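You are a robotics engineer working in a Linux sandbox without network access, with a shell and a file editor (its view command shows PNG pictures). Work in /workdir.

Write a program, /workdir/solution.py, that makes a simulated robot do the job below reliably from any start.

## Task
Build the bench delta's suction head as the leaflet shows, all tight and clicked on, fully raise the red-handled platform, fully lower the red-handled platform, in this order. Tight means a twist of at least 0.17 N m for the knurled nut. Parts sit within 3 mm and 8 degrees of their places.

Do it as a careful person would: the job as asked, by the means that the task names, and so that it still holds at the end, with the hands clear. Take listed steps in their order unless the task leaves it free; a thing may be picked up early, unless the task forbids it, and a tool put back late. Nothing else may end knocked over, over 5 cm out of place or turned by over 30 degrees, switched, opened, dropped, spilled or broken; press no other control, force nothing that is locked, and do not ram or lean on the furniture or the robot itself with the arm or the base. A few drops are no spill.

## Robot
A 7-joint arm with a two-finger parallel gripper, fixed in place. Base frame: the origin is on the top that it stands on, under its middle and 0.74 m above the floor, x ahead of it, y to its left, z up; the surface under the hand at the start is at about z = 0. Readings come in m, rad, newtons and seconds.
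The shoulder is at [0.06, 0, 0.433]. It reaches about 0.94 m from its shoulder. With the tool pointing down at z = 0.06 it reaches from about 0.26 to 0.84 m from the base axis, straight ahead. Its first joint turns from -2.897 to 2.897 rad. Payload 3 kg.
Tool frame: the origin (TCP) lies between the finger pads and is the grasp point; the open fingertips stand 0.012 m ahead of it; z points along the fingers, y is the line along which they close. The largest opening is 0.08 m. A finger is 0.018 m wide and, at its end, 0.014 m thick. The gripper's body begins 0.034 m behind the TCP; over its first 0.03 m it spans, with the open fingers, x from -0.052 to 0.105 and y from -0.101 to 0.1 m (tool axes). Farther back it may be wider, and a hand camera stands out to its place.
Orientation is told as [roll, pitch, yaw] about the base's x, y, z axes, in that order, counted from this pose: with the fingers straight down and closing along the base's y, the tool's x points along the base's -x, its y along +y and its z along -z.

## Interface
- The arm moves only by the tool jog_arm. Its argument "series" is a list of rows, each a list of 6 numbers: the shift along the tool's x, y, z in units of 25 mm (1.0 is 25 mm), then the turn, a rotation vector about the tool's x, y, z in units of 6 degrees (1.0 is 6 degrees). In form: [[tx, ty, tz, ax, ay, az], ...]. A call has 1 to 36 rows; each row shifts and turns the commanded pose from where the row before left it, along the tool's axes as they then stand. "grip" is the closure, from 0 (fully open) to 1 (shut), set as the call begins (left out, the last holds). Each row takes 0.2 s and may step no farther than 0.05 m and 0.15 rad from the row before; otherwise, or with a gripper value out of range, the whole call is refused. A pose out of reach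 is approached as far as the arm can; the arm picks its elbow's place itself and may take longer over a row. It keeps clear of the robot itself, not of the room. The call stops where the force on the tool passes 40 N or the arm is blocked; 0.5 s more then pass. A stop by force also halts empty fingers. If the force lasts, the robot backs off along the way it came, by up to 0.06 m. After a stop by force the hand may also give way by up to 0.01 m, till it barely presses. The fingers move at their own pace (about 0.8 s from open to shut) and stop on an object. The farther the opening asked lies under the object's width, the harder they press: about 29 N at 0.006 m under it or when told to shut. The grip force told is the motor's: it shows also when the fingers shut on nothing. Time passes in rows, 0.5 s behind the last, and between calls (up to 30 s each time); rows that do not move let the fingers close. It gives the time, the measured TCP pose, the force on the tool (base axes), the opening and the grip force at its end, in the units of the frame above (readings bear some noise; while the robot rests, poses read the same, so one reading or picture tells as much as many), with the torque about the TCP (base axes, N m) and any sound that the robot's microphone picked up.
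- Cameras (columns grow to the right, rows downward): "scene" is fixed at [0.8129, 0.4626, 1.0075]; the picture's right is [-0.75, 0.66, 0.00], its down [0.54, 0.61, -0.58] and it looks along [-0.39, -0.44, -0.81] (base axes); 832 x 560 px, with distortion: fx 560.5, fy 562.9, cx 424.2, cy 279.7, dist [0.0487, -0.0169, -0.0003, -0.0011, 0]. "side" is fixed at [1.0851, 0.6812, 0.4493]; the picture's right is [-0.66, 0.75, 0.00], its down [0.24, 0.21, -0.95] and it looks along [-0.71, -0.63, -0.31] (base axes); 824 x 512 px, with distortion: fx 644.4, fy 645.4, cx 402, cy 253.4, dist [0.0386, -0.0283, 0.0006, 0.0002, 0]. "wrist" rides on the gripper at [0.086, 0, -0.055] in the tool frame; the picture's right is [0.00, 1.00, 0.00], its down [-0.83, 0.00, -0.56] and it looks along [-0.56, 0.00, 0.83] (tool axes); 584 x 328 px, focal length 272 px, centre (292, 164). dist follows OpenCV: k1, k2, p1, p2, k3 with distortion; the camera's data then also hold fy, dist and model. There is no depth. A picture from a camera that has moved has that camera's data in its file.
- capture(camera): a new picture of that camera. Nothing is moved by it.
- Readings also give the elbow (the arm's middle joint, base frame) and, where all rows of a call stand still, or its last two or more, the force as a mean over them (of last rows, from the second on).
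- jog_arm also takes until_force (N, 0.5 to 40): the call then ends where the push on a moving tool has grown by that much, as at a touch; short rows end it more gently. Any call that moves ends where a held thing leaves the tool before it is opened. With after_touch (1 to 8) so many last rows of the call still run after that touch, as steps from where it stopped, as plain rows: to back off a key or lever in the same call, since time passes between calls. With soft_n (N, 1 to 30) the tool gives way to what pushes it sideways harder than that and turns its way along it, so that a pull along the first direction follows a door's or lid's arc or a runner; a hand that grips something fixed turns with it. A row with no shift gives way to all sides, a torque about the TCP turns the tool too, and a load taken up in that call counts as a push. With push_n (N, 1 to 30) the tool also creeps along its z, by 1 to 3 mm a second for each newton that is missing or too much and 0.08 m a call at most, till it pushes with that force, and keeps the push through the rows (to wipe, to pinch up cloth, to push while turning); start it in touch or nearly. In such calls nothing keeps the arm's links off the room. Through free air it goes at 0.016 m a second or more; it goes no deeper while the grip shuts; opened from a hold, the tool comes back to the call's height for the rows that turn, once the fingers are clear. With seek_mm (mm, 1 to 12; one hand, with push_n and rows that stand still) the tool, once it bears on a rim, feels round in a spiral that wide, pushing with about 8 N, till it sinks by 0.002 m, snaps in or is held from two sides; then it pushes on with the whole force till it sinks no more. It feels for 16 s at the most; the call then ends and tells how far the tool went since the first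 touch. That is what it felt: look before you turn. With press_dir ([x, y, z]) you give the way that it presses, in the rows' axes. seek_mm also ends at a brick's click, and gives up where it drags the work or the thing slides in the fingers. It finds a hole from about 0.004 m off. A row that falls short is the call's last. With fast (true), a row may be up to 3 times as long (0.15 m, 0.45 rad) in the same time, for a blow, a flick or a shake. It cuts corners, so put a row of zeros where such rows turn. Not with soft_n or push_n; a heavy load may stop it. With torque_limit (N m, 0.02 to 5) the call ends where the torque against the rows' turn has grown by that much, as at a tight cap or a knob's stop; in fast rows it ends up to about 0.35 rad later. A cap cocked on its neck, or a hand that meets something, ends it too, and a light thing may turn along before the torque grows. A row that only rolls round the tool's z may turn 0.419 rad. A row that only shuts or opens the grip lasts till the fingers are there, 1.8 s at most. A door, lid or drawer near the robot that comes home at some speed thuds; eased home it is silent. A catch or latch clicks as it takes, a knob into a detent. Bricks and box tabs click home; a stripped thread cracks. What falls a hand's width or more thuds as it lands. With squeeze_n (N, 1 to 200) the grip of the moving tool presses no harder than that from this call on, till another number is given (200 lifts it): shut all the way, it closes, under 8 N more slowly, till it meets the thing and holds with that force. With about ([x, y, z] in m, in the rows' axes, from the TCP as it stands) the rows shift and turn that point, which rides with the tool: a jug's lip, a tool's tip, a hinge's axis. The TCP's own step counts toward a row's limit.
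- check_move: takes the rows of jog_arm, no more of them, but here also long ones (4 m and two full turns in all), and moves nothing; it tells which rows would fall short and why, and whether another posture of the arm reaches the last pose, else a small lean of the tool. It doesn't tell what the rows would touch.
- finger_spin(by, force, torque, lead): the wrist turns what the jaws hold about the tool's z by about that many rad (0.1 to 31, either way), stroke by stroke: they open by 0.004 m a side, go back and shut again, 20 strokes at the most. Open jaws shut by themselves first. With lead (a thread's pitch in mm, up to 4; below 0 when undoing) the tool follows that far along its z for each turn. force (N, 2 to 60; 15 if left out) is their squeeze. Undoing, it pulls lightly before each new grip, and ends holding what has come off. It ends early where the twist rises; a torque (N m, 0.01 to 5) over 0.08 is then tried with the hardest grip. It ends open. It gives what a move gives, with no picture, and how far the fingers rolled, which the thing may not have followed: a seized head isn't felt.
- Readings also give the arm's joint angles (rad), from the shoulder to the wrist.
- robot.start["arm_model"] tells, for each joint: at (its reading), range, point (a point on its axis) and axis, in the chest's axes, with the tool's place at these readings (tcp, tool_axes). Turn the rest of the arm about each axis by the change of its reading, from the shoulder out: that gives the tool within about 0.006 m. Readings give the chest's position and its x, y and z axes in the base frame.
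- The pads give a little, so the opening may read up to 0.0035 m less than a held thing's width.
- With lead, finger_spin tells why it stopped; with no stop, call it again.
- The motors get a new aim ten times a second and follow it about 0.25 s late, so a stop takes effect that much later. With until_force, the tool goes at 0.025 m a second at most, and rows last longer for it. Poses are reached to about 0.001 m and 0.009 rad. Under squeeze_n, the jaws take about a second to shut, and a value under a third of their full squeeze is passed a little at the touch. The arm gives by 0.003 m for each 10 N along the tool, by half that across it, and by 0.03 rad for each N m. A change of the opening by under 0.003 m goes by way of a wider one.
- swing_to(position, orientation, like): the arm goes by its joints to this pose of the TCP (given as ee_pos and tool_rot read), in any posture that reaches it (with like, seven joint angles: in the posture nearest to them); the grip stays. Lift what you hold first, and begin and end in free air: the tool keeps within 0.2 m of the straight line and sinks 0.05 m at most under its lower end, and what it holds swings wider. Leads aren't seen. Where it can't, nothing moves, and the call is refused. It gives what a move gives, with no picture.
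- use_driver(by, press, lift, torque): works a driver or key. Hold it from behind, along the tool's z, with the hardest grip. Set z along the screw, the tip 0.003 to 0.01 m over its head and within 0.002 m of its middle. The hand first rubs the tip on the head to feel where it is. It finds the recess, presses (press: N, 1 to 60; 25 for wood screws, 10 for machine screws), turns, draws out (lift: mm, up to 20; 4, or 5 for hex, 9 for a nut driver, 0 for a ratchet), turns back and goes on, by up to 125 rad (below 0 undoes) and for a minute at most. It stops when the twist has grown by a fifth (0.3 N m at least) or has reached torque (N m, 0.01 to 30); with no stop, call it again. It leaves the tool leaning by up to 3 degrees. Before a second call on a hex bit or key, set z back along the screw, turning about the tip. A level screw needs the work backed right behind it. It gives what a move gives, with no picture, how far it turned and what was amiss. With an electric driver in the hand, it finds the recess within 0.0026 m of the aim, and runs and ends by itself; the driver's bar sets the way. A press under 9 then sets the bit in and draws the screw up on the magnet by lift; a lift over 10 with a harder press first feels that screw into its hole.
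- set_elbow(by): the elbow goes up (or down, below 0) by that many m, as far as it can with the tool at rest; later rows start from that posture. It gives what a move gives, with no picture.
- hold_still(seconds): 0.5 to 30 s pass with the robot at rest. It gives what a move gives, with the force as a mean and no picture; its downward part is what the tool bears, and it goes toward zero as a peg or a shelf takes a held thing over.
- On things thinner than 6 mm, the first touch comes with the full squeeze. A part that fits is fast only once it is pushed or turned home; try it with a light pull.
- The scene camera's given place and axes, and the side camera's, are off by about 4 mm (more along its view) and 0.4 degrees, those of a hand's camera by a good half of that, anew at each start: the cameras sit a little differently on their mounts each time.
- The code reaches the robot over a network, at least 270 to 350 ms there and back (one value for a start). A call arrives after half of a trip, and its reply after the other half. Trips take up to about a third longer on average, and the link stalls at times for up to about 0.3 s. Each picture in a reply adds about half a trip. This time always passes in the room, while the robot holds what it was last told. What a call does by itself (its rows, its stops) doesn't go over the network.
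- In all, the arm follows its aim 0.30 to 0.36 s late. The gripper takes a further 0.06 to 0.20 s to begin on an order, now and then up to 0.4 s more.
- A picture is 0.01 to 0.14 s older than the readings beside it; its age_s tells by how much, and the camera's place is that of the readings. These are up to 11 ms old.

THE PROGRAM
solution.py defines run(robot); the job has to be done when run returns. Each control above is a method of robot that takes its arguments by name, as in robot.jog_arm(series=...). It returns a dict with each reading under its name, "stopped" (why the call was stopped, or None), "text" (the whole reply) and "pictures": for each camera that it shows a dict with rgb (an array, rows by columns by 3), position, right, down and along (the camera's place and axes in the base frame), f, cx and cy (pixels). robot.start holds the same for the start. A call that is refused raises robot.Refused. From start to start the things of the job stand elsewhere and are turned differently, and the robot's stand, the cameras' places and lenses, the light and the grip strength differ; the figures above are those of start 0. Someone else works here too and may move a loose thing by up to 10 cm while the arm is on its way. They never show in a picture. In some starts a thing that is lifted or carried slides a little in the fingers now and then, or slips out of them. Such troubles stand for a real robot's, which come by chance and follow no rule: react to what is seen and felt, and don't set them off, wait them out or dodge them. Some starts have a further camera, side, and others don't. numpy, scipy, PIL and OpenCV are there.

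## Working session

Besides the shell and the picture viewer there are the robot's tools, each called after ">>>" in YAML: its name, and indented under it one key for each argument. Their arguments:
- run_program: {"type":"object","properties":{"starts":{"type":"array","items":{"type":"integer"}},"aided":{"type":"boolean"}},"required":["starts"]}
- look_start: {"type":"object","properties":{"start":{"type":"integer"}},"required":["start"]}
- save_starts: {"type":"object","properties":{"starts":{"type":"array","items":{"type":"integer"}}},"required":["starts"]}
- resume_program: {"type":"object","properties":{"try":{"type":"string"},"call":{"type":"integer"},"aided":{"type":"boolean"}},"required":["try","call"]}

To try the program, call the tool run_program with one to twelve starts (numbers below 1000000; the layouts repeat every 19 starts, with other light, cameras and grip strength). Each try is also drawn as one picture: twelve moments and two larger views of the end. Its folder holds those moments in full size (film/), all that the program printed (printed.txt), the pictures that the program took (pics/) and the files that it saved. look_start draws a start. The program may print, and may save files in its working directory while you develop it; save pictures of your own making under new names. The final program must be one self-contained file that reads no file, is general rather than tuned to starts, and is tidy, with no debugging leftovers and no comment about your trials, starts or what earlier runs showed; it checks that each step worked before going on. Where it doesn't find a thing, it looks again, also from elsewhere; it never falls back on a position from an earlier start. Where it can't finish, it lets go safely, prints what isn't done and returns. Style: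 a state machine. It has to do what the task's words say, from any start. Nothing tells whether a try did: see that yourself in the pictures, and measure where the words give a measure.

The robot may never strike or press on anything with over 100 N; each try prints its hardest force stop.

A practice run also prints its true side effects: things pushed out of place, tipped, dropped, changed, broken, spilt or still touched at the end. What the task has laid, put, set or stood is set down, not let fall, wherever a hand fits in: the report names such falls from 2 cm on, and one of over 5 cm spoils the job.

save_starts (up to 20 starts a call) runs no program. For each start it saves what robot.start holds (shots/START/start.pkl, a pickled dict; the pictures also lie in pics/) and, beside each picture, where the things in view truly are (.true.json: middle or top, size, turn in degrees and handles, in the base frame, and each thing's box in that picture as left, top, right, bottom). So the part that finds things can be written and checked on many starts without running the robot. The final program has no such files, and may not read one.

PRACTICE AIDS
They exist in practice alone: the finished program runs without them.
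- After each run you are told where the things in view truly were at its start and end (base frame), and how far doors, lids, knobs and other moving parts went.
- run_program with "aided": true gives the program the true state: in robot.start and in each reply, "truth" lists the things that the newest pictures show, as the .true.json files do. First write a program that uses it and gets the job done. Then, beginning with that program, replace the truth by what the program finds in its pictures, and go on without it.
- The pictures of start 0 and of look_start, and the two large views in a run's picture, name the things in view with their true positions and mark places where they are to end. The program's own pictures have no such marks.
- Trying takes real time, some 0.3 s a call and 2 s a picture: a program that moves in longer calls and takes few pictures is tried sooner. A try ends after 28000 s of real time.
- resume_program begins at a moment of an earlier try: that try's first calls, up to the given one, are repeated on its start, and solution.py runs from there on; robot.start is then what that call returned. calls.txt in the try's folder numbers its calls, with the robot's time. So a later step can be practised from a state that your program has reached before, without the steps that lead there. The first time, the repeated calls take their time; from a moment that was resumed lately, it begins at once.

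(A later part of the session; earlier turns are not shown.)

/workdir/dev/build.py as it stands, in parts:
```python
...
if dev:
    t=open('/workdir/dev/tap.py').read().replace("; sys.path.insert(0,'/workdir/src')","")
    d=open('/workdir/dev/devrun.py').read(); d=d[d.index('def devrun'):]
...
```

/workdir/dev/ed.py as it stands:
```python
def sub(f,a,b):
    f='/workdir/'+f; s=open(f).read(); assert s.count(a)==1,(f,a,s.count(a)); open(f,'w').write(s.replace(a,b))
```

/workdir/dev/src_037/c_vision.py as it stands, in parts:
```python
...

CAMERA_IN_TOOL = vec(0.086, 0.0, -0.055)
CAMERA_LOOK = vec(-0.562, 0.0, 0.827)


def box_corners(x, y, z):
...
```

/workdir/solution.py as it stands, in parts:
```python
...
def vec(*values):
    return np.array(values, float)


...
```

>>> run_program:
  starts: [171,172,173,174,176,178,181,188,202,203,215,218]

```text
start 171: the program ran to its end; ended at 1735 s after 494 calls; force stops 0; side effects: none; picture: runs/037_start171/film.png
truly, at the start (base frame, m): bench delta middle [0.36, -0.085, 0.035], turned 90.0 degrees; star gasket middle [0.449, -0.375, 0.023], turned 89.0 degrees; star manifold middle [0.314, -0.412, 0.014], turned 68.0 degrees; brass filter middle [0.284, 0.16, 0.015], turned 33.0 degrees; brass filter middle [0.338, 0.284, 0.007], turned -101.0 degrees; brass filter middle [0.273, 0.264, 0.015], turned -37.0 degrees; blue ejector middle [0.19, 0.319, 0.007], turned -118.0 degrees; knurled nut middle [0.504, 0.017, 0.007], turned -147.0 degrees; knurled nut middle [0.544, 0.333, 0.007], turned -57.0 degrees; knurled nut middle [0.267, 0.203, 0.015], turned 126.0 degrees; knurled nut middle [0.543, 0.172, 0.007], turned -101.0 degrees; small suction cup middle [0.546, 0.257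, 0.014], turned 3.0 degrees; small suction cup middle [0.394, 0.167, 0.022], turned 32.0 degrees; small suction cup middle [0.349, 0.334, 0.014], turned -5.0 degrees; white muffler middle [0.501, 0.161, 0.019], turned 149.0 degrees; red-handled platform middle [0.373, -0.085, 0.137], slid to 0.0001 (shut 0.0, open 0.06)
truly, at the end (base frame, m): bench delta middle [0.36, -0.085, 0.035], turned 90.0 degrees; star gasket middle [0.347, -0.086, 0.14], turned 90.0 degrees; star manifold middle [0.367, -0.097, 0.149], turned -150.0 degrees; brass filter middle [0.386, -0.13, 0.162], turned -86.0 degrees; brass filter middle [0.308, -0.085, 0.162], turned -13.0 degrees; brass filter middle [0.387, -0.041, 0.162], turned -51.0 degrees; blue ejector middle [0.361, -0.086, 0.162], turned -118.0 degrees; knurled nut middle [0.36, -0.085, 0.175], turned -120.0 degrees; knurled nut middle [0.386, -0.13, 0.175], turned -77.0 degrees; knurled nut middle [0.386, -0.04, 0.175], turned 35.0 degrees; knurled nut middle [0.308, -0.085, 0.175], turned 103.0 degrees; small suction cup middle [0.308, -0.085, 0.201], turned -178.0 degrees; small suction cup middle [0.386, -0.04, 0.201], turned 3.0 degrees; small suction cup middle [0.386, -0.13, 0.201], turned -63.0 degrees; white muffler middle [0.36, -0.085, 0.198], turned 91.0 degrees; red-handled platform middle [0.374, -0.085, 0.137], slid to -0.0 (shut 0.0, open 0.06)
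truly, parts that move: red-handled platform slides from 0 (shut) to 60 (open) mm: 0.1 at the start, 0 to 59.8 on the way, -0 at the end
PICK: the fingers did not close on the filter
The job is done.

start 172: the program ran to its end; ended at 1748 s after 532 calls; force stops 0; side effects: none; picture: runs/037_start172/film.png
truly, at the start (base frame, m): bench delta middle [0.31, -0.135, 0.035], turned 90.0 degrees; star gasket middle [0.42, -0.377, 0.023], turned 89.0 degrees; star manifold middle [0.285, -0.374, 0.026], turned 89.0 degrees; brass filter middle [0.5, 0.162, 0.007], turned 110.0 degrees; brass filter middle [0.373, 0.137, 0.015], turned 169.0 degrees; brass filter middle [0.253, 0.214, 0.015], turned 25.0 degrees; blue ejector middle [0.214, 0.288, 0.007], turned -142.0 degrees; knurled nut middle [0.362, 0.205, 0.015], turned -106.0 degrees; knurled nut middle [0.303, 0.293, 0.007], turned 65.0 degrees; knurled nut middle [0.481, 0.286, 0.007], turned -168.0 degrees; knurled nut middle [0.508, 0.115, 0.007], turned -39.0 degrees; small suction cup middle [0.363, 0.278, 0.014], turned 62.0 degrees; small suction cup middle [0.387, 0.075, 0.022], turned 59.0 degrees; small suction cup middle [0.306, 0.076, 0.022], turned -94.0 degrees; white muffler middle [0.25, 0.094, 0.019], turned -76.0 degrees; red-handled platform middle [0.323, -0.135, 0.137], slid to 0.0001 (shut 0.0, open 0.06)
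truly, at the end (base frame, m): bench delta middle [0.308, -0.14, 0.035], turned 93.0 degrees; star gasket middle [0.315, -0.151, 0.14], turned -147.0 degrees; star manifold middle [0.296, -0.14, 0.149], turned 93.0 degrees; brass filter middle [0.337, -0.183, 0.162], turned 53.0 degrees; brass filter middle [0.332, -0.093, 0.162], turned -36.0 degrees; brass filter middle [0.257, -0.142, 0.162], turned -48.0 degrees; blue ejector middle [0.308, -0.139, 0.162], turned 78.0 degrees; knurled nut middle [0.336, -0.183, 0.175], turned -151.0 degrees; knurled nut middle [0.332, -0.093, 0.175], turned -169.0 degrees; knurled nut middle [0.256, -0.142, 0.175], turned -32.0 degrees; knurled nut middle [0.308, -0.14, 0.175], turned 112.0 degrees; small suction cup middle [0.256, -0.142, 0.201], turned -102.0 degrees; small suction cup middle [0.336, -0.183, 0.201], turned 1.0 degrees; small suction cup middle [0.332, -0.093, 0.201], turned -135.0 degrees; white muffler middle [0.308, -0.14, 0.198], turned -150.0 degrees; red-handled platform middle [0.321, -0.139, 0.137], slid to -0.0 (shut 0.0, open 0.06)
truly, parts that move: red-handled platform slides from 0 (shut) to 60 (open) mm: 0.1 at the start, -0 to 60 on the way, -0 at the end
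PICK: the nut is no longer where it was
TIGHTEN: the nut is not tight on its seat
The job is done.

start 173: the program ran to its end; ended at 2580 s after 676 calls; force stops 0; side effects: none; picture: runs/037_start173/film.png
truly, at the start (base frame, m): bench delta middle [0.31, -0.185, 0.035], turned 90.0 degrees; star gasket middle [0.387, -0.482, 0.023], turned 80.0 degrees; star manifold middle [0.254, -0.458, 0.026], turned 80.0 degrees; brass filter middle [0.24, 0.238, 0.007], turned 46.0 degrees; brass filter middle [0.24, 0.178, 0.008], turned -15.0 degrees; brass filter middle [0.464, -0.088, 0.007], turned 146.0 degrees; blue ejector middle [0.435, -0.018, 0.015], turned -14.0 degrees; knurled nut middle [0.265, 0.007, 0.015], turned -28.0 degrees; knurled nut middle [0.212, 0.0, 0.015], turned -171.0 degrees; knurled nut middle [0.319, 0.219, 0.007], turned 107.0 degrees; knurled nut middle [0.496, -0.029, 0.007], turned 8.0 degrees; small suction cup middle [0.354, 0.094, 0.022], turned -84.0 degrees; small suction cup middle [0.377, 0.215, 0.014], turned -124.0 degrees; small suction cup middle [0.342, 0.028, 0.022], turned 154.0 degrees; white muffler middle [0.431, 0.178, 0.011], turned 36.0 degrees; red-handled platform middle [0.323, -0.185, 0.137], slid to 0.0001 (shut 0.0, open 0.06)
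truly, at the end (base frame, m): bench delta middle [0.31, -0.185, 0.035], turned 90.0 degrees; star gasket middle [0.298, -0.185, 0.14], turned 90.0 degrees; star manifold middle [0.297, -0.184, 0.149], turned 90.0 degrees; brass filter middle [0.259, -0.184, 0.162], turned 150.0 degrees; brass filter middle [0.336, -0.23, 0.162], turned -8.0 degrees; brass filter middle [0.336, -0.14, 0.162], turned -65.0 degrees; blue ejector middle [0.311, -0.185, 0.162], turned 14.0 degrees; knurled nut middle [0.258, -0.185, 0.175], turned -134.0 degrees; knurled nut middle [0.336, -0.23, 0.175], turned -172.0 degrees; knurled nut middle [0.31, -0.185, 0.175], turned 92.0 degrees; knurled nut middle [0.336, -0.139, 0.175], turned 104.0 degrees; small suction cup middle [0.258, -0.185, 0.201], turned 78.0 degrees; small suction cup middle [0.336, -0.139, 0.201], turned -112.0 degrees; small suction cup middle [0.336, -0.23, 0.201], turned 152.0 degrees; white muffler middle [0.31, -0.185, 0.198], turned 52.0 degrees; red-handled platform middle [0.324, -0.185, 0.137], slid to -0.0 (shut 0.0, open 0.06)
truly, parts that move: red-handled platform slides from 0 (shut) to 60 (open) mm: 0.1 at the start, 0 to 59.9 on the way, -0 at the end
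PICK: the part slipped out of the fingers
PICK: the nut is no longer where it was
TIGHTEN: the nut is not tight on its seat
MOUNT: the cup did not go home on its stud
MOUNT: the cup did not go home on its stud
MOUNT: the cup did not go home on its stud
The job is done.

start 174: the program ran to its end; ended at 2288 s after 606 calls; force stops 0; side effects: none; picture: runs/037_start174/film.png
truly, at the start (base frame, m): bench delta middle [0.459, -0.231, 0.035], turned 10.0 degrees; star gasket middle [0.427, -0.49, 0.023], turned 95.0 degrees; star manifold middle [0.307, -0.565, 0.014], turned -83.0 degrees; brass filter middle [0.282, -0.048, 0.015], turned -142.0 degrees; brass filter middle [0.503, 0.171, 0.007], turned -179.0 degrees; brass filter middle [0.5, 0.052, 0.015], turned 4.0 degrees; blue ejector middle [0.31, 0.11, 0.015], turned -136.0 degrees; knurled nut middle [0.419, -0.02, 0.015], turned 153.0 degrees; knurled nut middle [0.27, -0.146, 0.007], turned 43.0 degrees; knurled nut middle [0.36, -0.035, 0.015], turned -90.0 degrees; knurled nut middle [0.551, 0.004, 0.007], turned 82.0 degrees; small suction cup middle [0.313, 0.217, 0.014], turned 59.0 degrees; small suction cup middle [0.456, 0.188, 0.014], turned -156.0 degrees; small suction cup middle [0.487, -0.049, 0.022], turned 105.0 degrees; white muffler middle [0.465, 0.13, 0.011], turned -25.0 degrees; red-handled platform middle [0.461, -0.244, 0.137], slid to 0.0004 (shut 0.0, open 0.06)
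truly, at the end (base frame, m): bench delta middle [0.459, -0.231, 0.035], turned 10.0 degrees; star gasket middle [0.448, -0.239, 0.14], turned 129.0 degrees; star manifold middle [0.471, -0.236, 0.149], turned -111.0 degrees; brass filter middle [0.418, -0.264, 0.162], turned 1.0 degrees; brass filter middle [0.45, -0.179, 0.162], turned 155.0 degrees; brass filter middle [0.508, -0.249, 0.162], turned -48.0 degrees; blue ejector middle [0.458, -0.231, 0.162], turned 114.0 degrees; knurled nut middle [0.45, -0.18, 0.175], turned -170.0 degrees; knurled nut middle [0.508, -0.249, 0.175], turned 29.0 degrees; knurled nut middle [0.419, -0.264, 0.175], turned -127.0 degrees; knurled nut middle [0.459, -0.231, 0.175], turned 49.0 degrees; small suction cup middle [0.508, -0.249, 0.201], turned 7.0 degrees; small suction cup middle [0.419, -0.264, 0.201], turned 108.0 degrees; small suction cup middle [0.45, -0.18, 0.201], turned 115.0 degrees; white muffler middle [0.459, -0.231, 0.198], turned -61.0 degrees; red-handled platform middle [0.461, -0.244, 0.137], slid to -0.0 (shut 0.0, open 0.06)
truly, parts that move: red-handled platform slides from 0 (shut) to 60 (open) mm: 0.4 at the start, 0 to 60 on the way, -0 at the end
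TIGHTEN: the nut is not tight on its seat
PICK: the fingers did not close on the cup
SET_DOWN: the part slipped out of the fingers
The job is done.

start 176: the program ran to its end; ended at 1892 s after 575 calls; force stops 0; side effects: none; picture: runs/037_start176/film.png
truly, at the start (base frame, m): bench delta middle [0.456, 0.053, 0.035], turned 135.0 degrees; star gasket middle [0.712, -0.051, 0.023], turned 144.0 degrees; star manifold middle [0.633, -0.16, 0.026], turned 144.0 degrees; brass filter middle [0.22, 0.355, 0.007], turned 40.0 degrees; brass filter middle [0.225, 0.124, 0.008], turned -49.0 degrees; brass filter middle [0.21, 0.46, 0.007], turned 78.0 degrees; blue ejector middle [0.392, 0.398, 0.007], turned 152.0 degrees; knurled nut middle [0.502, 0.264, 0.007], turned -19.0 degrees; knurled nut middle [0.312, 0.152, 0.015], turned 68.0 degrees; knurled nut middle [0.317, 0.335, 0.015], turned -76.0 degrees; knurled nut middle [0.42, 0.354, 0.007], turned -166.0 degrees; small suction cup middle [0.355, 0.221, 0.022], turned -1.0 degrees; small suction cup middle [0.243, 0.248, 0.022], turned 128.0 degrees; small suction cup middle [0.24, 0.369, 0.013], turned -136.0 degrees; white muffler middle [0.201, 0.288, 0.019], turned -38.0 degrees; red-handled platform middle [0.465, 0.063, 0.137], slid to 0.0001 (shut 0.0, open 0.06)
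truly, at the end (base frame, m): bench delta middle [0.456, 0.053, 0.035], turned 135.0 degrees; star gasket middle [0.452, 0.066, 0.14], turned 15.0 degrees; star manifold middle [0.468, 0.049, 0.149], turned -105.0 degrees; brass filter middle [0.443, 0.104, 0.162], turned 37.0 degrees; brass filter middle [0.506, 0.039, 0.162], turned 127.0 degrees; brass filter middle [0.42, 0.016, 0.162], turned 82.0 degrees; blue ejector middle [0.457, 0.053, 0.162], turned 90.0 degrees; knurled nut middle [0.442, 0.103, 0.175], turned 35.0 degrees; knurled nut middle [0.506, 0.04, 0.175], turned 65.0 degrees; knurled nut middle [0.419, 0.016, 0.175], turned -99.0 degrees; knurled nut middle [0.456, 0.053, 0.175], turned -157.0 degrees; small suction cup middle [0.506, 0.04, 0.201], turned -31.0 degrees; small suction cup middle [0.442, 0.103, 0.201], turned 79.0 degrees; small suction cup middle [0.419, 0.016, 0.201], turned -92.0 degrees; white muffler middle [0.456, 0.053, 0.198], turned 23.0 degrees; red-handled platform middle [0.465, 0.062, 0.137], slid to -0.0 (shut 0.0, open 0.06)
truly, parts that move: red-handled platform slides from 0 (shut) to 60 (open) mm: 0.1 at the start, 0 to 60 on the way, -0 at the end
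The job is done.

start 178: the program ran to its end; ended at 1822 s after 525 calls; force stops 0; side effects: none; picture: runs/037_start178/film.png
truly, at the start (base frame, m): bench delta middle [0.315, 0.195, 0.035], turned 135.0 degrees; star gasket middle [0.587, 0.07, 0.023], turned 130.0 degrees; star manifold middle [0.483, -0.017, 0.026], turned 130.0 degrees; brass filter middle [0.008, 0.34, 0.008], turned 129.0 degrees; brass filter middle [0.138, 0.354, 0.015], turned 134.0 degrees; brass filter middle [0.385, 0.368, 0.007], turned -171.0 degrees; blue ejector middle [0.046, 0.539, 0.007], turned 16.0 degrees; knurled nut middle [0.342, 0.43, 0.007], turned -133.0 degrees; knurled nut middle [0.228, 0.547, 0.007], turned 111.0 degrees; knurled nut middle [0.194, 0.432, 0.015], turned -19.0 degrees; knurled nut middle [0.157, 0.585, 0.007], turned 1.0 degrees; small suction cup middle [-0.001, 0.474, 0.014], turned -90.0 degrees; small suction cup middle [0.075, 0.589, 0.014], turned -174.0 degrees; small suction cup middle [0.113, 0.307, 0.022], turned -107.0 degrees; white muffler middle [0.247, 0.494, 0.011], turned -157.0 degrees; red-handled platform middle [0.324, 0.204, 0.137], slid to 0.0001 (shut 0.0, open 0.06)
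truly, at the end (base frame, m): bench delta middle [0.315, 0.195, 0.035], turned 135.0 degrees; star gasket middle [0.311, 0.208, 0.14], turned 15.0 degrees; star manifold middle [0.305, 0.185, 0.149], turned 135.0 degrees; brass filter middle [0.278, 0.157, 0.162], turned 173.0 degrees; brass filter middle [0.301, 0.246, 0.162], turned 104.0 degrees; brass filter middle [0.365, 0.182, 0.162], turned -171.0 degrees; blue ejector middle [0.315, 0.194, 0.162], turned 31.0 degrees; knurled nut middle [0.315, 0.195, 0.175], turned -52.0 degrees; knurled nut middle [0.278, 0.158, 0.175], turned -15.0 degrees; knurled nut middle [0.365, 0.181, 0.175], turned -58.0 degrees; knurled nut middle [0.301, 0.245, 0.175], turned 0.0 degrees; small suction cup middle [0.301, 0.245, 0.201], turned -90.0 degrees; small suction cup middle [0.278, 0.158, 0.201], turned 45.0 degrees; small suction cup middle [0.365, 0.181, 0.201], turned 176.0 degrees; white muffler middle [0.315, 0.195, 0.198], turned -143.0 degrees; red-handled platform middle [0.324, 0.204, 0.137], slid to -0.0 (shut 0.0, open 0.06)
truly, parts that move: red-handled platform slides from 0 (shut) to 60 (open) mm: 0.1 at the start, 0 to 59.5 on the way, -0 at the end
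PICK: the nut is no longer where it was
The job is done.

start 181: the program ran to its end; ended at 1712 s after 483 calls; force stops 0; side effects: none; picture: runs/037_start181/film.png
truly, at the start (base frame, m): bench delta middle [0.36, -0.235, 0.035], turned 90.0 degrees; star gasket middle [0.444, -0.508, 0.023], turned 98.0 degrees; star manifold middle [0.279, -0.515, 0.014], turned -174.0 degrees; brass filter middle [0.533, -0.119, 0.007], turned -89.0 degrees; brass filter middle [0.42, 0.069, 0.015], turned -5.0 degrees; brass filter middle [0.288, 0.186, 0.007], turned 30.0 degrees; blue ejector middle [0.406, 0.168, 0.007], turned -36.0 degrees; knurled nut middle [0.54, 0.13, 0.007], turned -132.0 degrees; knurled nut middle [0.536, 0.039, 0.007], turned 75.0 degrees; knurled nut middle [0.386, -0.03, 0.015], turned 58.0 degrees; knurled nut middle [0.469, 0.154, 0.007], turned -8.0 degrees; small suction cup middle [0.308, -0.062, 0.022], turned -9.0 degrees; small suction cup middle [0.267, 0.095, 0.022], turned -135.0 degrees; small suction cup middle [0.482, -0.049, 0.022], turned -111.0 degrees; white muffler middle [0.404, 0.021, 0.019], turned 104.0 degrees; red-handled platform middle [0.373, -0.235, 0.137], slid to 0.0001 (shut 0.0, open 0.06)
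truly, at the end (base frame, m): bench delta middle [0.36, -0.235, 0.035], turned 90.0 degrees; star gasket middle [0.367, -0.223, 0.14], turned -30.0 degrees; star manifold middle [0.367, -0.247, 0.149], turned -150.0 degrees; brass filter middle [0.386, -0.279, 0.162], turned -44.0 degrees; brass filter middle [0.386, -0.19, 0.162], turned -83.0 degrees; brass filter middle [0.308, -0.234, 0.162], turned -60.0 degrees; blue ejector middle [0.36, -0.234, 0.162], turned -49.0 degrees; knurled nut middle [0.308, -0.235, 0.175], turned -144.0 degrees; knurled nut middle [0.386, -0.19, 0.175], turned 85.0 degrees; knurled nut middle [0.386, -0.28, 0.175], turned 42.0 degrees; knurled nut middle [0.36, -0.235, 0.175], turned -39.0 degrees; small suction cup middle [0.386, -0.19, 0.201], turned 5.0 degrees; small suction cup middle [0.308, -0.235, 0.201], turned 74.0 degrees; small suction cup middle [0.386, -0.28, 0.201], turned -157.0 degrees; white muffler middle [0.36, -0.235, 0.198], turned 29.0 degrees; red-handled platform middle [0.373, -0.235, 0.137], slid to -0.0 (shut 0.0, open 0.06)
truly, parts that move: red-handled platform slides from 0 (shut) to 60 (open) mm: 0.1 at the start, -0 to 59.9 on the way, -0 at the end
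The job is done.

start 188: the program ran to its end; ended at 1820 s after 523 calls; force stops 0; side effects: none; picture: runs/037_start188/film.png
truly, at the start (base frame, m): bench delta middle [0.053, -0.385, 0.035], turned 45.0 degrees; star gasket middle [-0.084, -0.615, 0.023], turned 62.0 degrees; star manifold middle [-0.203, -0.55, 0.026], turned 62.0 degrees; brass filter middle [0.247, -0.405, 0.007], turned -124.0 degrees; brass filter middle [0.24, -0.458, 0.007], turned -157.0 degrees; brass filter middle [0.364, -0.117, 0.007], turned -81.0 degrees; blue ejector middle [0.267, -0.025, 0.007], turned 33.0 degrees; knurled nut middle [0.303, -0.398, 0.007], turned -150.0 degrees; knurled nut middle [0.356, -0.223, 0.015], turned 88.0 degrees; knurled nut middle [0.227, -0.308, 0.015], turned -66.0 degrees; knurled nut middle [0.412, -0.311, 0.007], turned -143.0 degrees; small suction cup middle [0.211, -0.179, 0.022], turned -114.0 degrees; small suction cup middle [0.468, -0.221, 0.014], turned -130.0 degrees; small suction cup middle [0.246, -0.249, 0.022], turned 75.0 degrees; white muffler middle [0.41, -0.145, 0.011], turned -156.0 degrees; red-handled platform middle [0.062, -0.395, 0.137], slid to 0.0001 (shut 0.0, open 0.06)
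truly, at the end (base frame, m): bench delta middle [0.053, -0.385, 0.035], turned 45.0 degrees; star gasket middle [0.05, -0.398, 0.14], turned 164.0 degrees; star manifold middle [0.05, -0.398, 0.149], turned 165.0 degrees; brass filter middle [0.04, -0.436, 0.162], turned 81.0 degrees; brass filter middle [0.016, -0.348, 0.162], turned -51.0 degrees; brass filter middle [0.103, -0.372, 0.162], turned -96.0 degrees; blue ejector middle [0.053, -0.386, 0.162], turned -178.0 degrees; knurled nut middle [0.103, -0.372, 0.175], turned 103.0 degrees; knurled nut middle [0.04, -0.436, 0.175], turned -34.0 degrees; knurled nut middle [0.053, -0.385, 0.175], turned -78.0 degrees; knurled nut middle [0.016, -0.349, 0.175], turned 73.0 degrees; small suction cup middle [0.016, -0.349, 0.201], turned 50.0 degrees; small suction cup middle [0.04, -0.436, 0.201], turned 141.0 degrees; small suction cup middle [0.103, -0.372, 0.201], turned 75.0 degrees; white muffler middle [0.053, -0.385, 0.198], turned 173.0 degrees; red-handled platform middle [0.063, -0.395, 0.137], slid to -0.0 (shut 0.0, open 0.06)
truly, parts that move: red-handled platform slides from 0 (shut) to 60 (open) mm: 0.1 at the start, 0 to 60 on the way, -0 at the end
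PICK: the fingers did not close on the filter
PICK: the hand can't get at the filter
PICK: the hand can't get at the filter
The job is done.

start 202: the program ran to its end; ended at 1835 s after 508 calls; force stops 0; side effects: none; picture: runs/037_start202/film.png
truly, at the start (base frame, m): bench delta middle [0.392, -0.265, 0.035], turned -45.0 degrees; star gasket middle [0.172, -0.174, 0.023], turned -44.0 degrees; star manifold middle [0.287, -0.063, 0.014], turned 48.0 degrees; brass filter middle [0.252, -0.343, 0.007], turned 48.0 degrees; brass filter middle [0.618, -0.447, 0.015], turned -119.0 degrees; brass filter middle [0.327, -0.461, 0.007], turned -3.0 degrees; blue ejector middle [0.638, -0.488, 0.015], turned -65.0 degrees; knurled nut middle [0.582, -0.479, 0.015], turned 39.0 degrees; knurled nut middle [0.36, -0.513, 0.007], turned 103.0 degrees; knurled nut middle [0.748, -0.413, 0.007], turned -54.0 degrees; knurled nut middle [0.695, -0.537, 0.007], turned -75.0 degrees; small suction cup middle [0.581, -0.646, 0.014], turned -118.0 degrees; small suction cup middle [0.472, -0.591, 0.014], turned 64.0 degrees; small suction cup middle [0.596, -0.541, 0.022], turned -113.0 degrees; white muffler middle [0.504, -0.634, 0.011], turned -103.0 degrees; red-handled platform middle [0.383, -0.275, 0.137], slid to 0.0001 (shut 0.0, open 0.06)
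truly, at the end (base frame, m): bench delta middle [0.392, -0.265, 0.035], turned -45.0 degrees; star gasket middle [0.402, -0.256, 0.141], turned -46.0 degrees; star manifold middle [0.402, -0.256, 0.149], turned -46.0 degrees; brass filter middle [0.429, -0.229, 0.162], turned -14.0 degrees; brass filter middle [0.405, -0.315, 0.162], turned -67.0 degrees; brass filter middle [0.343, -0.251, 0.162], turned 65.0 degrees; blue ejector middle [0.391, -0.265, 0.162], turned -84.0 degrees; knurled nut middle [0.392, -0.265, 0.175], turned -35.0 degrees; knurled nut middle [0.429, -0.228, 0.175], turned 160.0 degrees; knurled nut middle [0.342, -0.251, 0.175], turned 136.0 degrees; knurled nut middle [0.405, -0.315, 0.175], turned 87.0 degrees; small suction cup middle [0.342, -0.251, 0.201], turned 46.0 degrees; small suction cup middle [0.405, -0.315, 0.201], turned 124.0 degrees; small suction cup middle [0.429, -0.228, 0.201], turned -158.0 degrees; white muffler middle [0.392, -0.265, 0.198], turned -5.0 degrees; red-handled platform middle [0.383, -0.274, 0.137], slid to 0.0 (shut 0.0, open 0.06)
truly, parts that move: red-handled platform slides from 0 (shut) to 60 (open) mm: 0.1 at the start, 0 to 60 on the way, 0 at the end
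PICK: the muffler is no longer where it was
MOUNT: the part slipped out of the fingers
The job is done.

start 203: the program ran to its end; ended at 2012 s after 515 calls; force stops 0; side effects: none; picture: runs/037_start203/film.png
truly, at the start (base frame, m): bench delta middle [0.096, -0.452, 0.035], turned 50.0 degrees; star gasket middle [-0.08, -0.65, 0.023], turned 52.0 degrees; star manifold middle [-0.187, -0.567, 0.026], turned 52.0 degrees; brass filter middle [0.397, -0.178, 0.007], turned 13.0 degrees; brass filter middle [0.303, -0.254, 0.015], turned 76.0 degrees; brass filter middle [0.345, -0.286, 0.015], turned -135.0 degrees; blue ejector middle [0.308, -0.421, 0.007], turned 178.0 degrees; knurled nut middle [0.274, -0.038, 0.007], turned 23.0 degrees; knurled nut middle [0.349, -0.372, 0.007], turned 167.0 degrees; knurled nut middle [0.164, -0.29, 0.007], turned -81.0 degrees; knurled nut middle [0.277, -0.313, 0.015], turned 33.0 degrees; small suction cup middle [0.336, -0.201, 0.022], turned 63.0 degrees; small suction cup middle [0.455, -0.187, 0.014], turned -42.0 degrees; small suction cup middle [0.352, -0.124, 0.014], turned 76.0 degrees; white muffler middle [0.323, -0.334, 0.019], turned -160.0 degrees; red-handled platform middle [0.106, -0.46, 0.137], slid to 0.0004 (shut 0.0, open 0.06)
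truly, at the end (base frame, m): bench delta middle [0.097, -0.451, 0.035], turned 50.0 degrees; star gasket middle [0.087, -0.443, 0.14], turned 50.0 degrees; star manifold middle [0.086, -0.442, 0.149], turned 50.0 degrees; brass filter middle [0.058, -0.418, 0.162], turned -17.0 degrees; brass filter middle [0.146, -0.434, 0.162], turned 64.0 degrees; brass filter middle [0.088, -0.502, 0.162], turned 179.0 degrees; blue ejector middle [0.097, -0.451, 0.162], turned -162.0 degrees; knurled nut middle [0.057, -0.418, 0.175], turned 145.0 degrees; knurled nut middle [0.088, -0.502, 0.175], turned 12.0 degrees; knurled nut middle [0.145, -0.433, 0.175], turned -54.0 degrees; knurled nut middle [0.097, -0.451, 0.175], turned -58.0 degrees; small suction cup middle [0.057, -0.418, 0.201], turned 9.0 degrees; small suction cup middle [0.088, -0.502, 0.201], turned -157.0 degrees; small suction cup middle [0.145, -0.433, 0.201], turned 52.0 degrees; white muffler middle [0.097, -0.451, 0.198], turned 147.0 degrees; red-handled platform middle [0.107, -0.46, 0.137], slid to -0.0 (shut 0.0, open 0.06)
truly, parts that move: red-handled platform slides from 0 (shut) to 60 (open) mm: 0.4 at the start, -0 to 60 on the way, -0 at the end
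PICK: the fingers met something beside the part
TIGHTEN: the nut is not tight on its seat
The job is done.

start 215: the program ran to its end; ended at 2151 s after 675 calls; force stops 0; side effects: none; picture: runs/037_start215/film.png
truly, at the start (base frame, m): bench delta middle [0.45, 0.366, 0.035], turned 79.0 degrees; star gasket middle [0.692, 0.396, 0.023], turned 174.0 degrees; star manifold middle [0.763, 0.246, 0.014], turned -133.0 degrees; brass filter middle [0.036, 0.359, 0.007], turned -178.0 degrees; brass filter middle [0.187, 0.474, 0.007], turned 114.0 degrees; brass filter middle [0.029, 0.395, 0.007], turned -165.0 degrees; blue ejector middle [0.25, 0.365, 0.015], turned 102.0 degrees; knurled nut middle [0.185, 0.233, 0.015], turned -103.0 degrees; knurled nut middle [0.258, 0.304, 0.015], turned -17.0 degrees; knurled nut middle [0.273, 0.466, 0.011], turned 123.0 degrees; knurled nut middle [0.129, 0.455, 0.015], turned -130.0 degrees; small suction cup middle [0.136, 0.266, 0.022], turned 113.0 degrees; small suction cup middle [0.203, 0.418, 0.022], turned -60.0 degrees; small suction cup middle [0.035, 0.267, 0.014], turned 138.0 degrees; white muffler middle [0.233, 0.196, 0.008], turned 5.0 degrees; red-handled platform middle [0.463, 0.363, 0.137], slid to 0.0004 (shut 0.0, open 0.06)
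truly, at the end (base frame, m): bench delta middle [0.45, 0.366, 0.035], turned 79.0 degrees; star gasket middle [0.454, 0.353, 0.14], turned -161.0 degrees; star manifold middle [0.454, 0.353, 0.149], turned -161.0 degrees; brass filter middle [0.399, 0.376, 0.162], turned 176.0 degrees; brass filter middle [0.484, 0.404, 0.162], turned 103.0 degrees; brass filter middle [0.466, 0.316, 0.162], turned -93.0 degrees; blue ejector middle [0.45, 0.366, 0.162], turned 106.0 degrees; knurled nut middle [0.399, 0.376, 0.175], turned 111.0 degrees; knurled nut middle [0.45, 0.366, 0.175], turned -41.0 degrees; knurled nut middle [0.467, 0.316, 0.175], turned -172.0 degrees; knurled nut middle [0.484, 0.405, 0.175], turned -144.0 degrees; small suction cup middle [0.467, 0.316, 0.201], turned 86.0 degrees; small suction cup middle [0.399, 0.376, 0.201], turned -86.0 degrees; small suction cup middle [0.484, 0.405, 0.201], turned 54.0 degrees; white muffler middle [0.45, 0.366, 0.198], turned 86.0 degrees; red-handled platform middle [0.463, 0.363, 0.137], slid to -0.0 (shut 0.0, open 0.06)
truly, parts that move: red-handled platform slides from 0 (shut) to 60 (open) mm: 0.4 at the start, -0 to 60 on the way, -0 at the end
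MOUNT: the part slipped out of the fingers
PICK: the part slipped out of the fingers
The job is done.

start 218: the program ran to its end; ended at 1807 s after 534 calls; force stops 1, the hardest at 40 N; side effects: none; picture: runs/037_start218/film.png
truly, at the start (base frame, m): bench delta middle [0.26, -0.185, 0.035], turned 90.0 degrees; star gasket middle [0.327, -0.431, 0.023], turned 103.0 degrees; star manifold middle [0.195, -0.461, 0.026], turned 103.0 degrees; brass filter middle [0.284, 0.203, 0.007], turned -8.0 degrees; brass filter middle [0.454, -0.192, 0.007], turned -3.0 degrees; brass filter middle [0.354, 0.144, 0.015], turned 0.0 degrees; blue ejector middle [0.416, 0.077, 0.015], turned -104.0 degrees; knurled nut middle [0.154, 0.235, 0.007], turned 94.0 degrees; knurled nut middle [0.478, 0.011, 0.007], turned -11.0 degrees; knurled nut middle [0.441, -0.134, 0.007], turned 33.0 degrees; knurled nut middle [0.282, 0.099, 0.015], turned -177.0 degrees; small suction cup middle [0.24, 0.124, 0.022], turned -5.0 degrees; small suction cup middle [0.259, 0.023, 0.022], turned -87.0 degrees; small suction cup middle [0.317, 0.027, 0.022], turned 37.0 degrees; white muffler middle [0.391, 0.246, 0.011], turned -138.0 degrees; red-handled platform middle [0.273, -0.185, 0.137], slid to 0.0001 (shut 0.0, open 0.06)
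truly, at the end (base frame, m): bench delta middle [0.26, -0.185, 0.035], turned 90.0 degrees; star gasket middle [0.267, -0.173, 0.14], turned -30.0 degrees; star manifold middle [0.247, -0.185, 0.149], turned 90.0 degrees; brass filter middle [0.208, -0.186, 0.162], turned 98.0 degrees; brass filter middle [0.287, -0.23, 0.162], turned 98.0 degrees; brass filter middle [0.286, -0.139, 0.162], turned -121.0 degrees; blue ejector middle [0.26, -0.186, 0.162], turned 39.0 degrees; knurled nut middle [0.286, -0.23, 0.175], turned -33.0 degrees; knurled nut middle [0.208, -0.185, 0.175], turned -112.0 degrees; knurled nut middle [0.286, -0.14, 0.175], turned 95.0 degrees; knurled nut middle [0.26, -0.185, 0.175], turned 103.0 degrees; small suction cup middle [0.208, -0.185, 0.201], turned -82.0 degrees; small suction cup middle [0.286, -0.23, 0.201], turned -25.0 degrees; small suction cup middle [0.286, -0.14, 0.201], turned -127.0 degrees; white muffler middle [0.26, -0.185, 0.198], turned 13.0 degrees; red-handled platform middle [0.273, -0.185, 0.137], slid to -0.0 (shut 0.0, open 0.06)
truly, parts that move: red-handled platform slides from 0 (shut) to 60 (open) mm: 0.1 at the start, -0 to 59.9 on the way, -0 at the end
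The job is done.
```

```bash
cd /workdir; cp solution.py dev/solution_037.py; ls runs/037_start172; head -5 runs/037_start172/calls.txt | cut -c1-300; grep -n -i "40 N\|limit" runs/037_start218/calls.txt | cut -c1-300; for s in 171 172 173 174 176 178 181 188 202 203 215 218; do echo $s spins $(grep -c finger_spin runs/037_start$s/calls.txt) tight $(grep -c "torque asked" runs/037_start$s/calls.txt) leant $(grep -c -i "leant" runs/037_start$s/calls.txt) thud $(grep -c -i thud runs/037_start$s/calls.txt); done; grep finger_spin runs/037_start172/calls.txt | cut -c1-220
```

```text
calls.txt
film
film.png
pics
printed.txt
solution.py
1 3.5 s swing_to
2 3.9 s capture
3 6.7 s swing_to
4 9.6 s swing_to
5 10.0 s capture
171 spins 12 tight 0 leant 0 thud 0
172 spins 12 tight 0 leant 0 thud 0
173 spins 20 tight 0 leant 0 thud 0
174 spins 19 tight 0 leant 0 thud 0
176 spins 13 tight 0 leant 0 thud 0
178 spins 13 tight 0 leant 0 thud 0
181 spins 13 tight 0 leant 0 thud 0
188 spins 13 tight 0 leant 0 thud 0
202 spins 14 tight 0 leant 0 thud 0
203 spins 18 tight 0 leant 0 thud 0
215 spins 14 tight 0 leant 0 thud 0
218 spins 12 tight 0 leant 0 thud 0
235 572.9 s finger_spin
236 638.0 s finger_spin
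237 688.8 s finger_spin
275 831.7 s finger_spin
276 896.7 s finger_spin
277 948.1 s finger_spin
320 1096.7 s finger_spin
321 1148.6 s finger_spin
333 1207.9 s finger_spin
368 1342.8 s finger_spin
369 1407.1 s finger_spin
370 1445.8 s finger_spin
```

View /workdir/runs/037_start172/film.png

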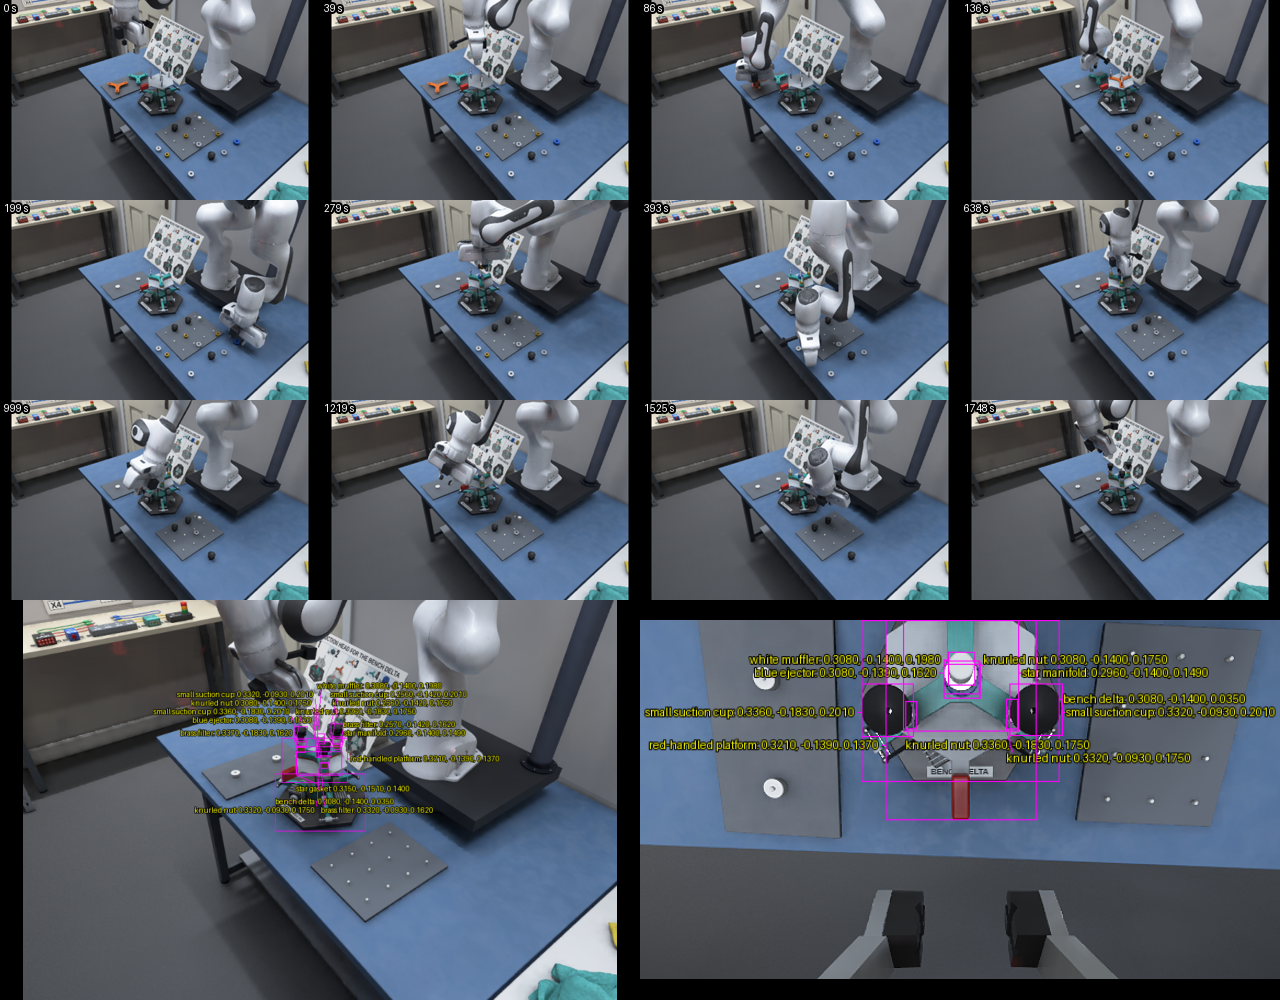

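```bash
cd /workdir; cmp solution.py runs/037_start218/solution.py && echo same; python - <<'E'
import ast,re,collections
s=open('solution.py').read(); t=ast.parse(s)
names=[n.name for n in ast.walk(t) if isinstance(n,(ast.FunctionDef,ast.ClassDef))]+[x.id for n in t.body if isinstance(n,ast.Assign) for x in n.targets if isinstance(x,ast.Name)]+['copy','enum','itertools','Rotation']
print('unused:',[n for n in names if len(re.findall(r'\b'+n+r'\b',s))<2 and not n.startswith('__')])
E
grep -n -i -E "open\(|pickle|truth|imwrite|debug|trial|earlier|layout|start [0-9]|todo:|print\(" solution.py; grep -h -c "slipped" runs/037_start*/printed.txt | paste -sd' '; grep -h -v "job is done" runs/037_start*/printed.txt | sort | uniq -c
```

```text
same
unused: ['CAMERA_IN_TOOL', 'CAMERA_LOOK']
518:            pose, trial = placed(x), None if mount_spread is None else x[6:]
519:            return np.concatenate([np.sum((view.project(pose.world(points), trial) - found) * normals, axis=1)
691:    def footprint(self, points):
697:        np.maximum(self.height, points[:, 2].max(), out=self.height, where=self.footprint(points))
1091:        return grown(np.any([patch.footprint(outline) for outline in outlines], axis=0), disc(1))
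1308:        return self.plan.footprint(self.plan.grid()[cells[:, 1], cells[:, 0]])
1485:        todo = (reach < 0.9) & (from_wall > 0.15) & ~plan.footprint(STAND) & (flat(grid - near) < radius)
2082:                print(f"{state.name}: {trouble}")
2251:        print("Not done: " + ", ".join(todo) if todo else "The job is done.")
0 0 1 1 0 0 0 0 1 0 2 0
      3 MOUNT: the cup did not go home on its stud
      2 MOUNT: the part slipped out of the fingers
      1 PICK: the fingers did not close on the cup
      2 PICK: the fingers did not close on the filter
      1 PICK: the fingers met something beside the part
      2 PICK: the hand can't get at the filter
      1 PICK: the muffler is no longer where it was
      3 PICK: the nut is no longer where it was
      2 PICK: the part slipped out of the fingers
      1 SET_DOWN: the part slipped out of the fingers
      4 TIGHTEN: the nut is not tight on its seat
```

```bash
cd /workdir; python - <<'E'
import sys; sys.path.insert(0,'/workdir/dev')
from ed import sub
sub('src/c_vision.py','''CAMERA_IN_TOOL = vec(0.086, 0.0, -0.055)
CAMERA_LOOK = vec(-0.562, 0.0, 0.827)

''','')
E
python dev/build.py; diff solution.py dev/solution_037.py
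```

```text
2257 lines
291a292,294
> CAMERA_IN_TOOL = vec(0.086, 0.0, -0.055)
> CAMERA_LOOK = vec(-0.562, 0.0, 0.827)
> 
```

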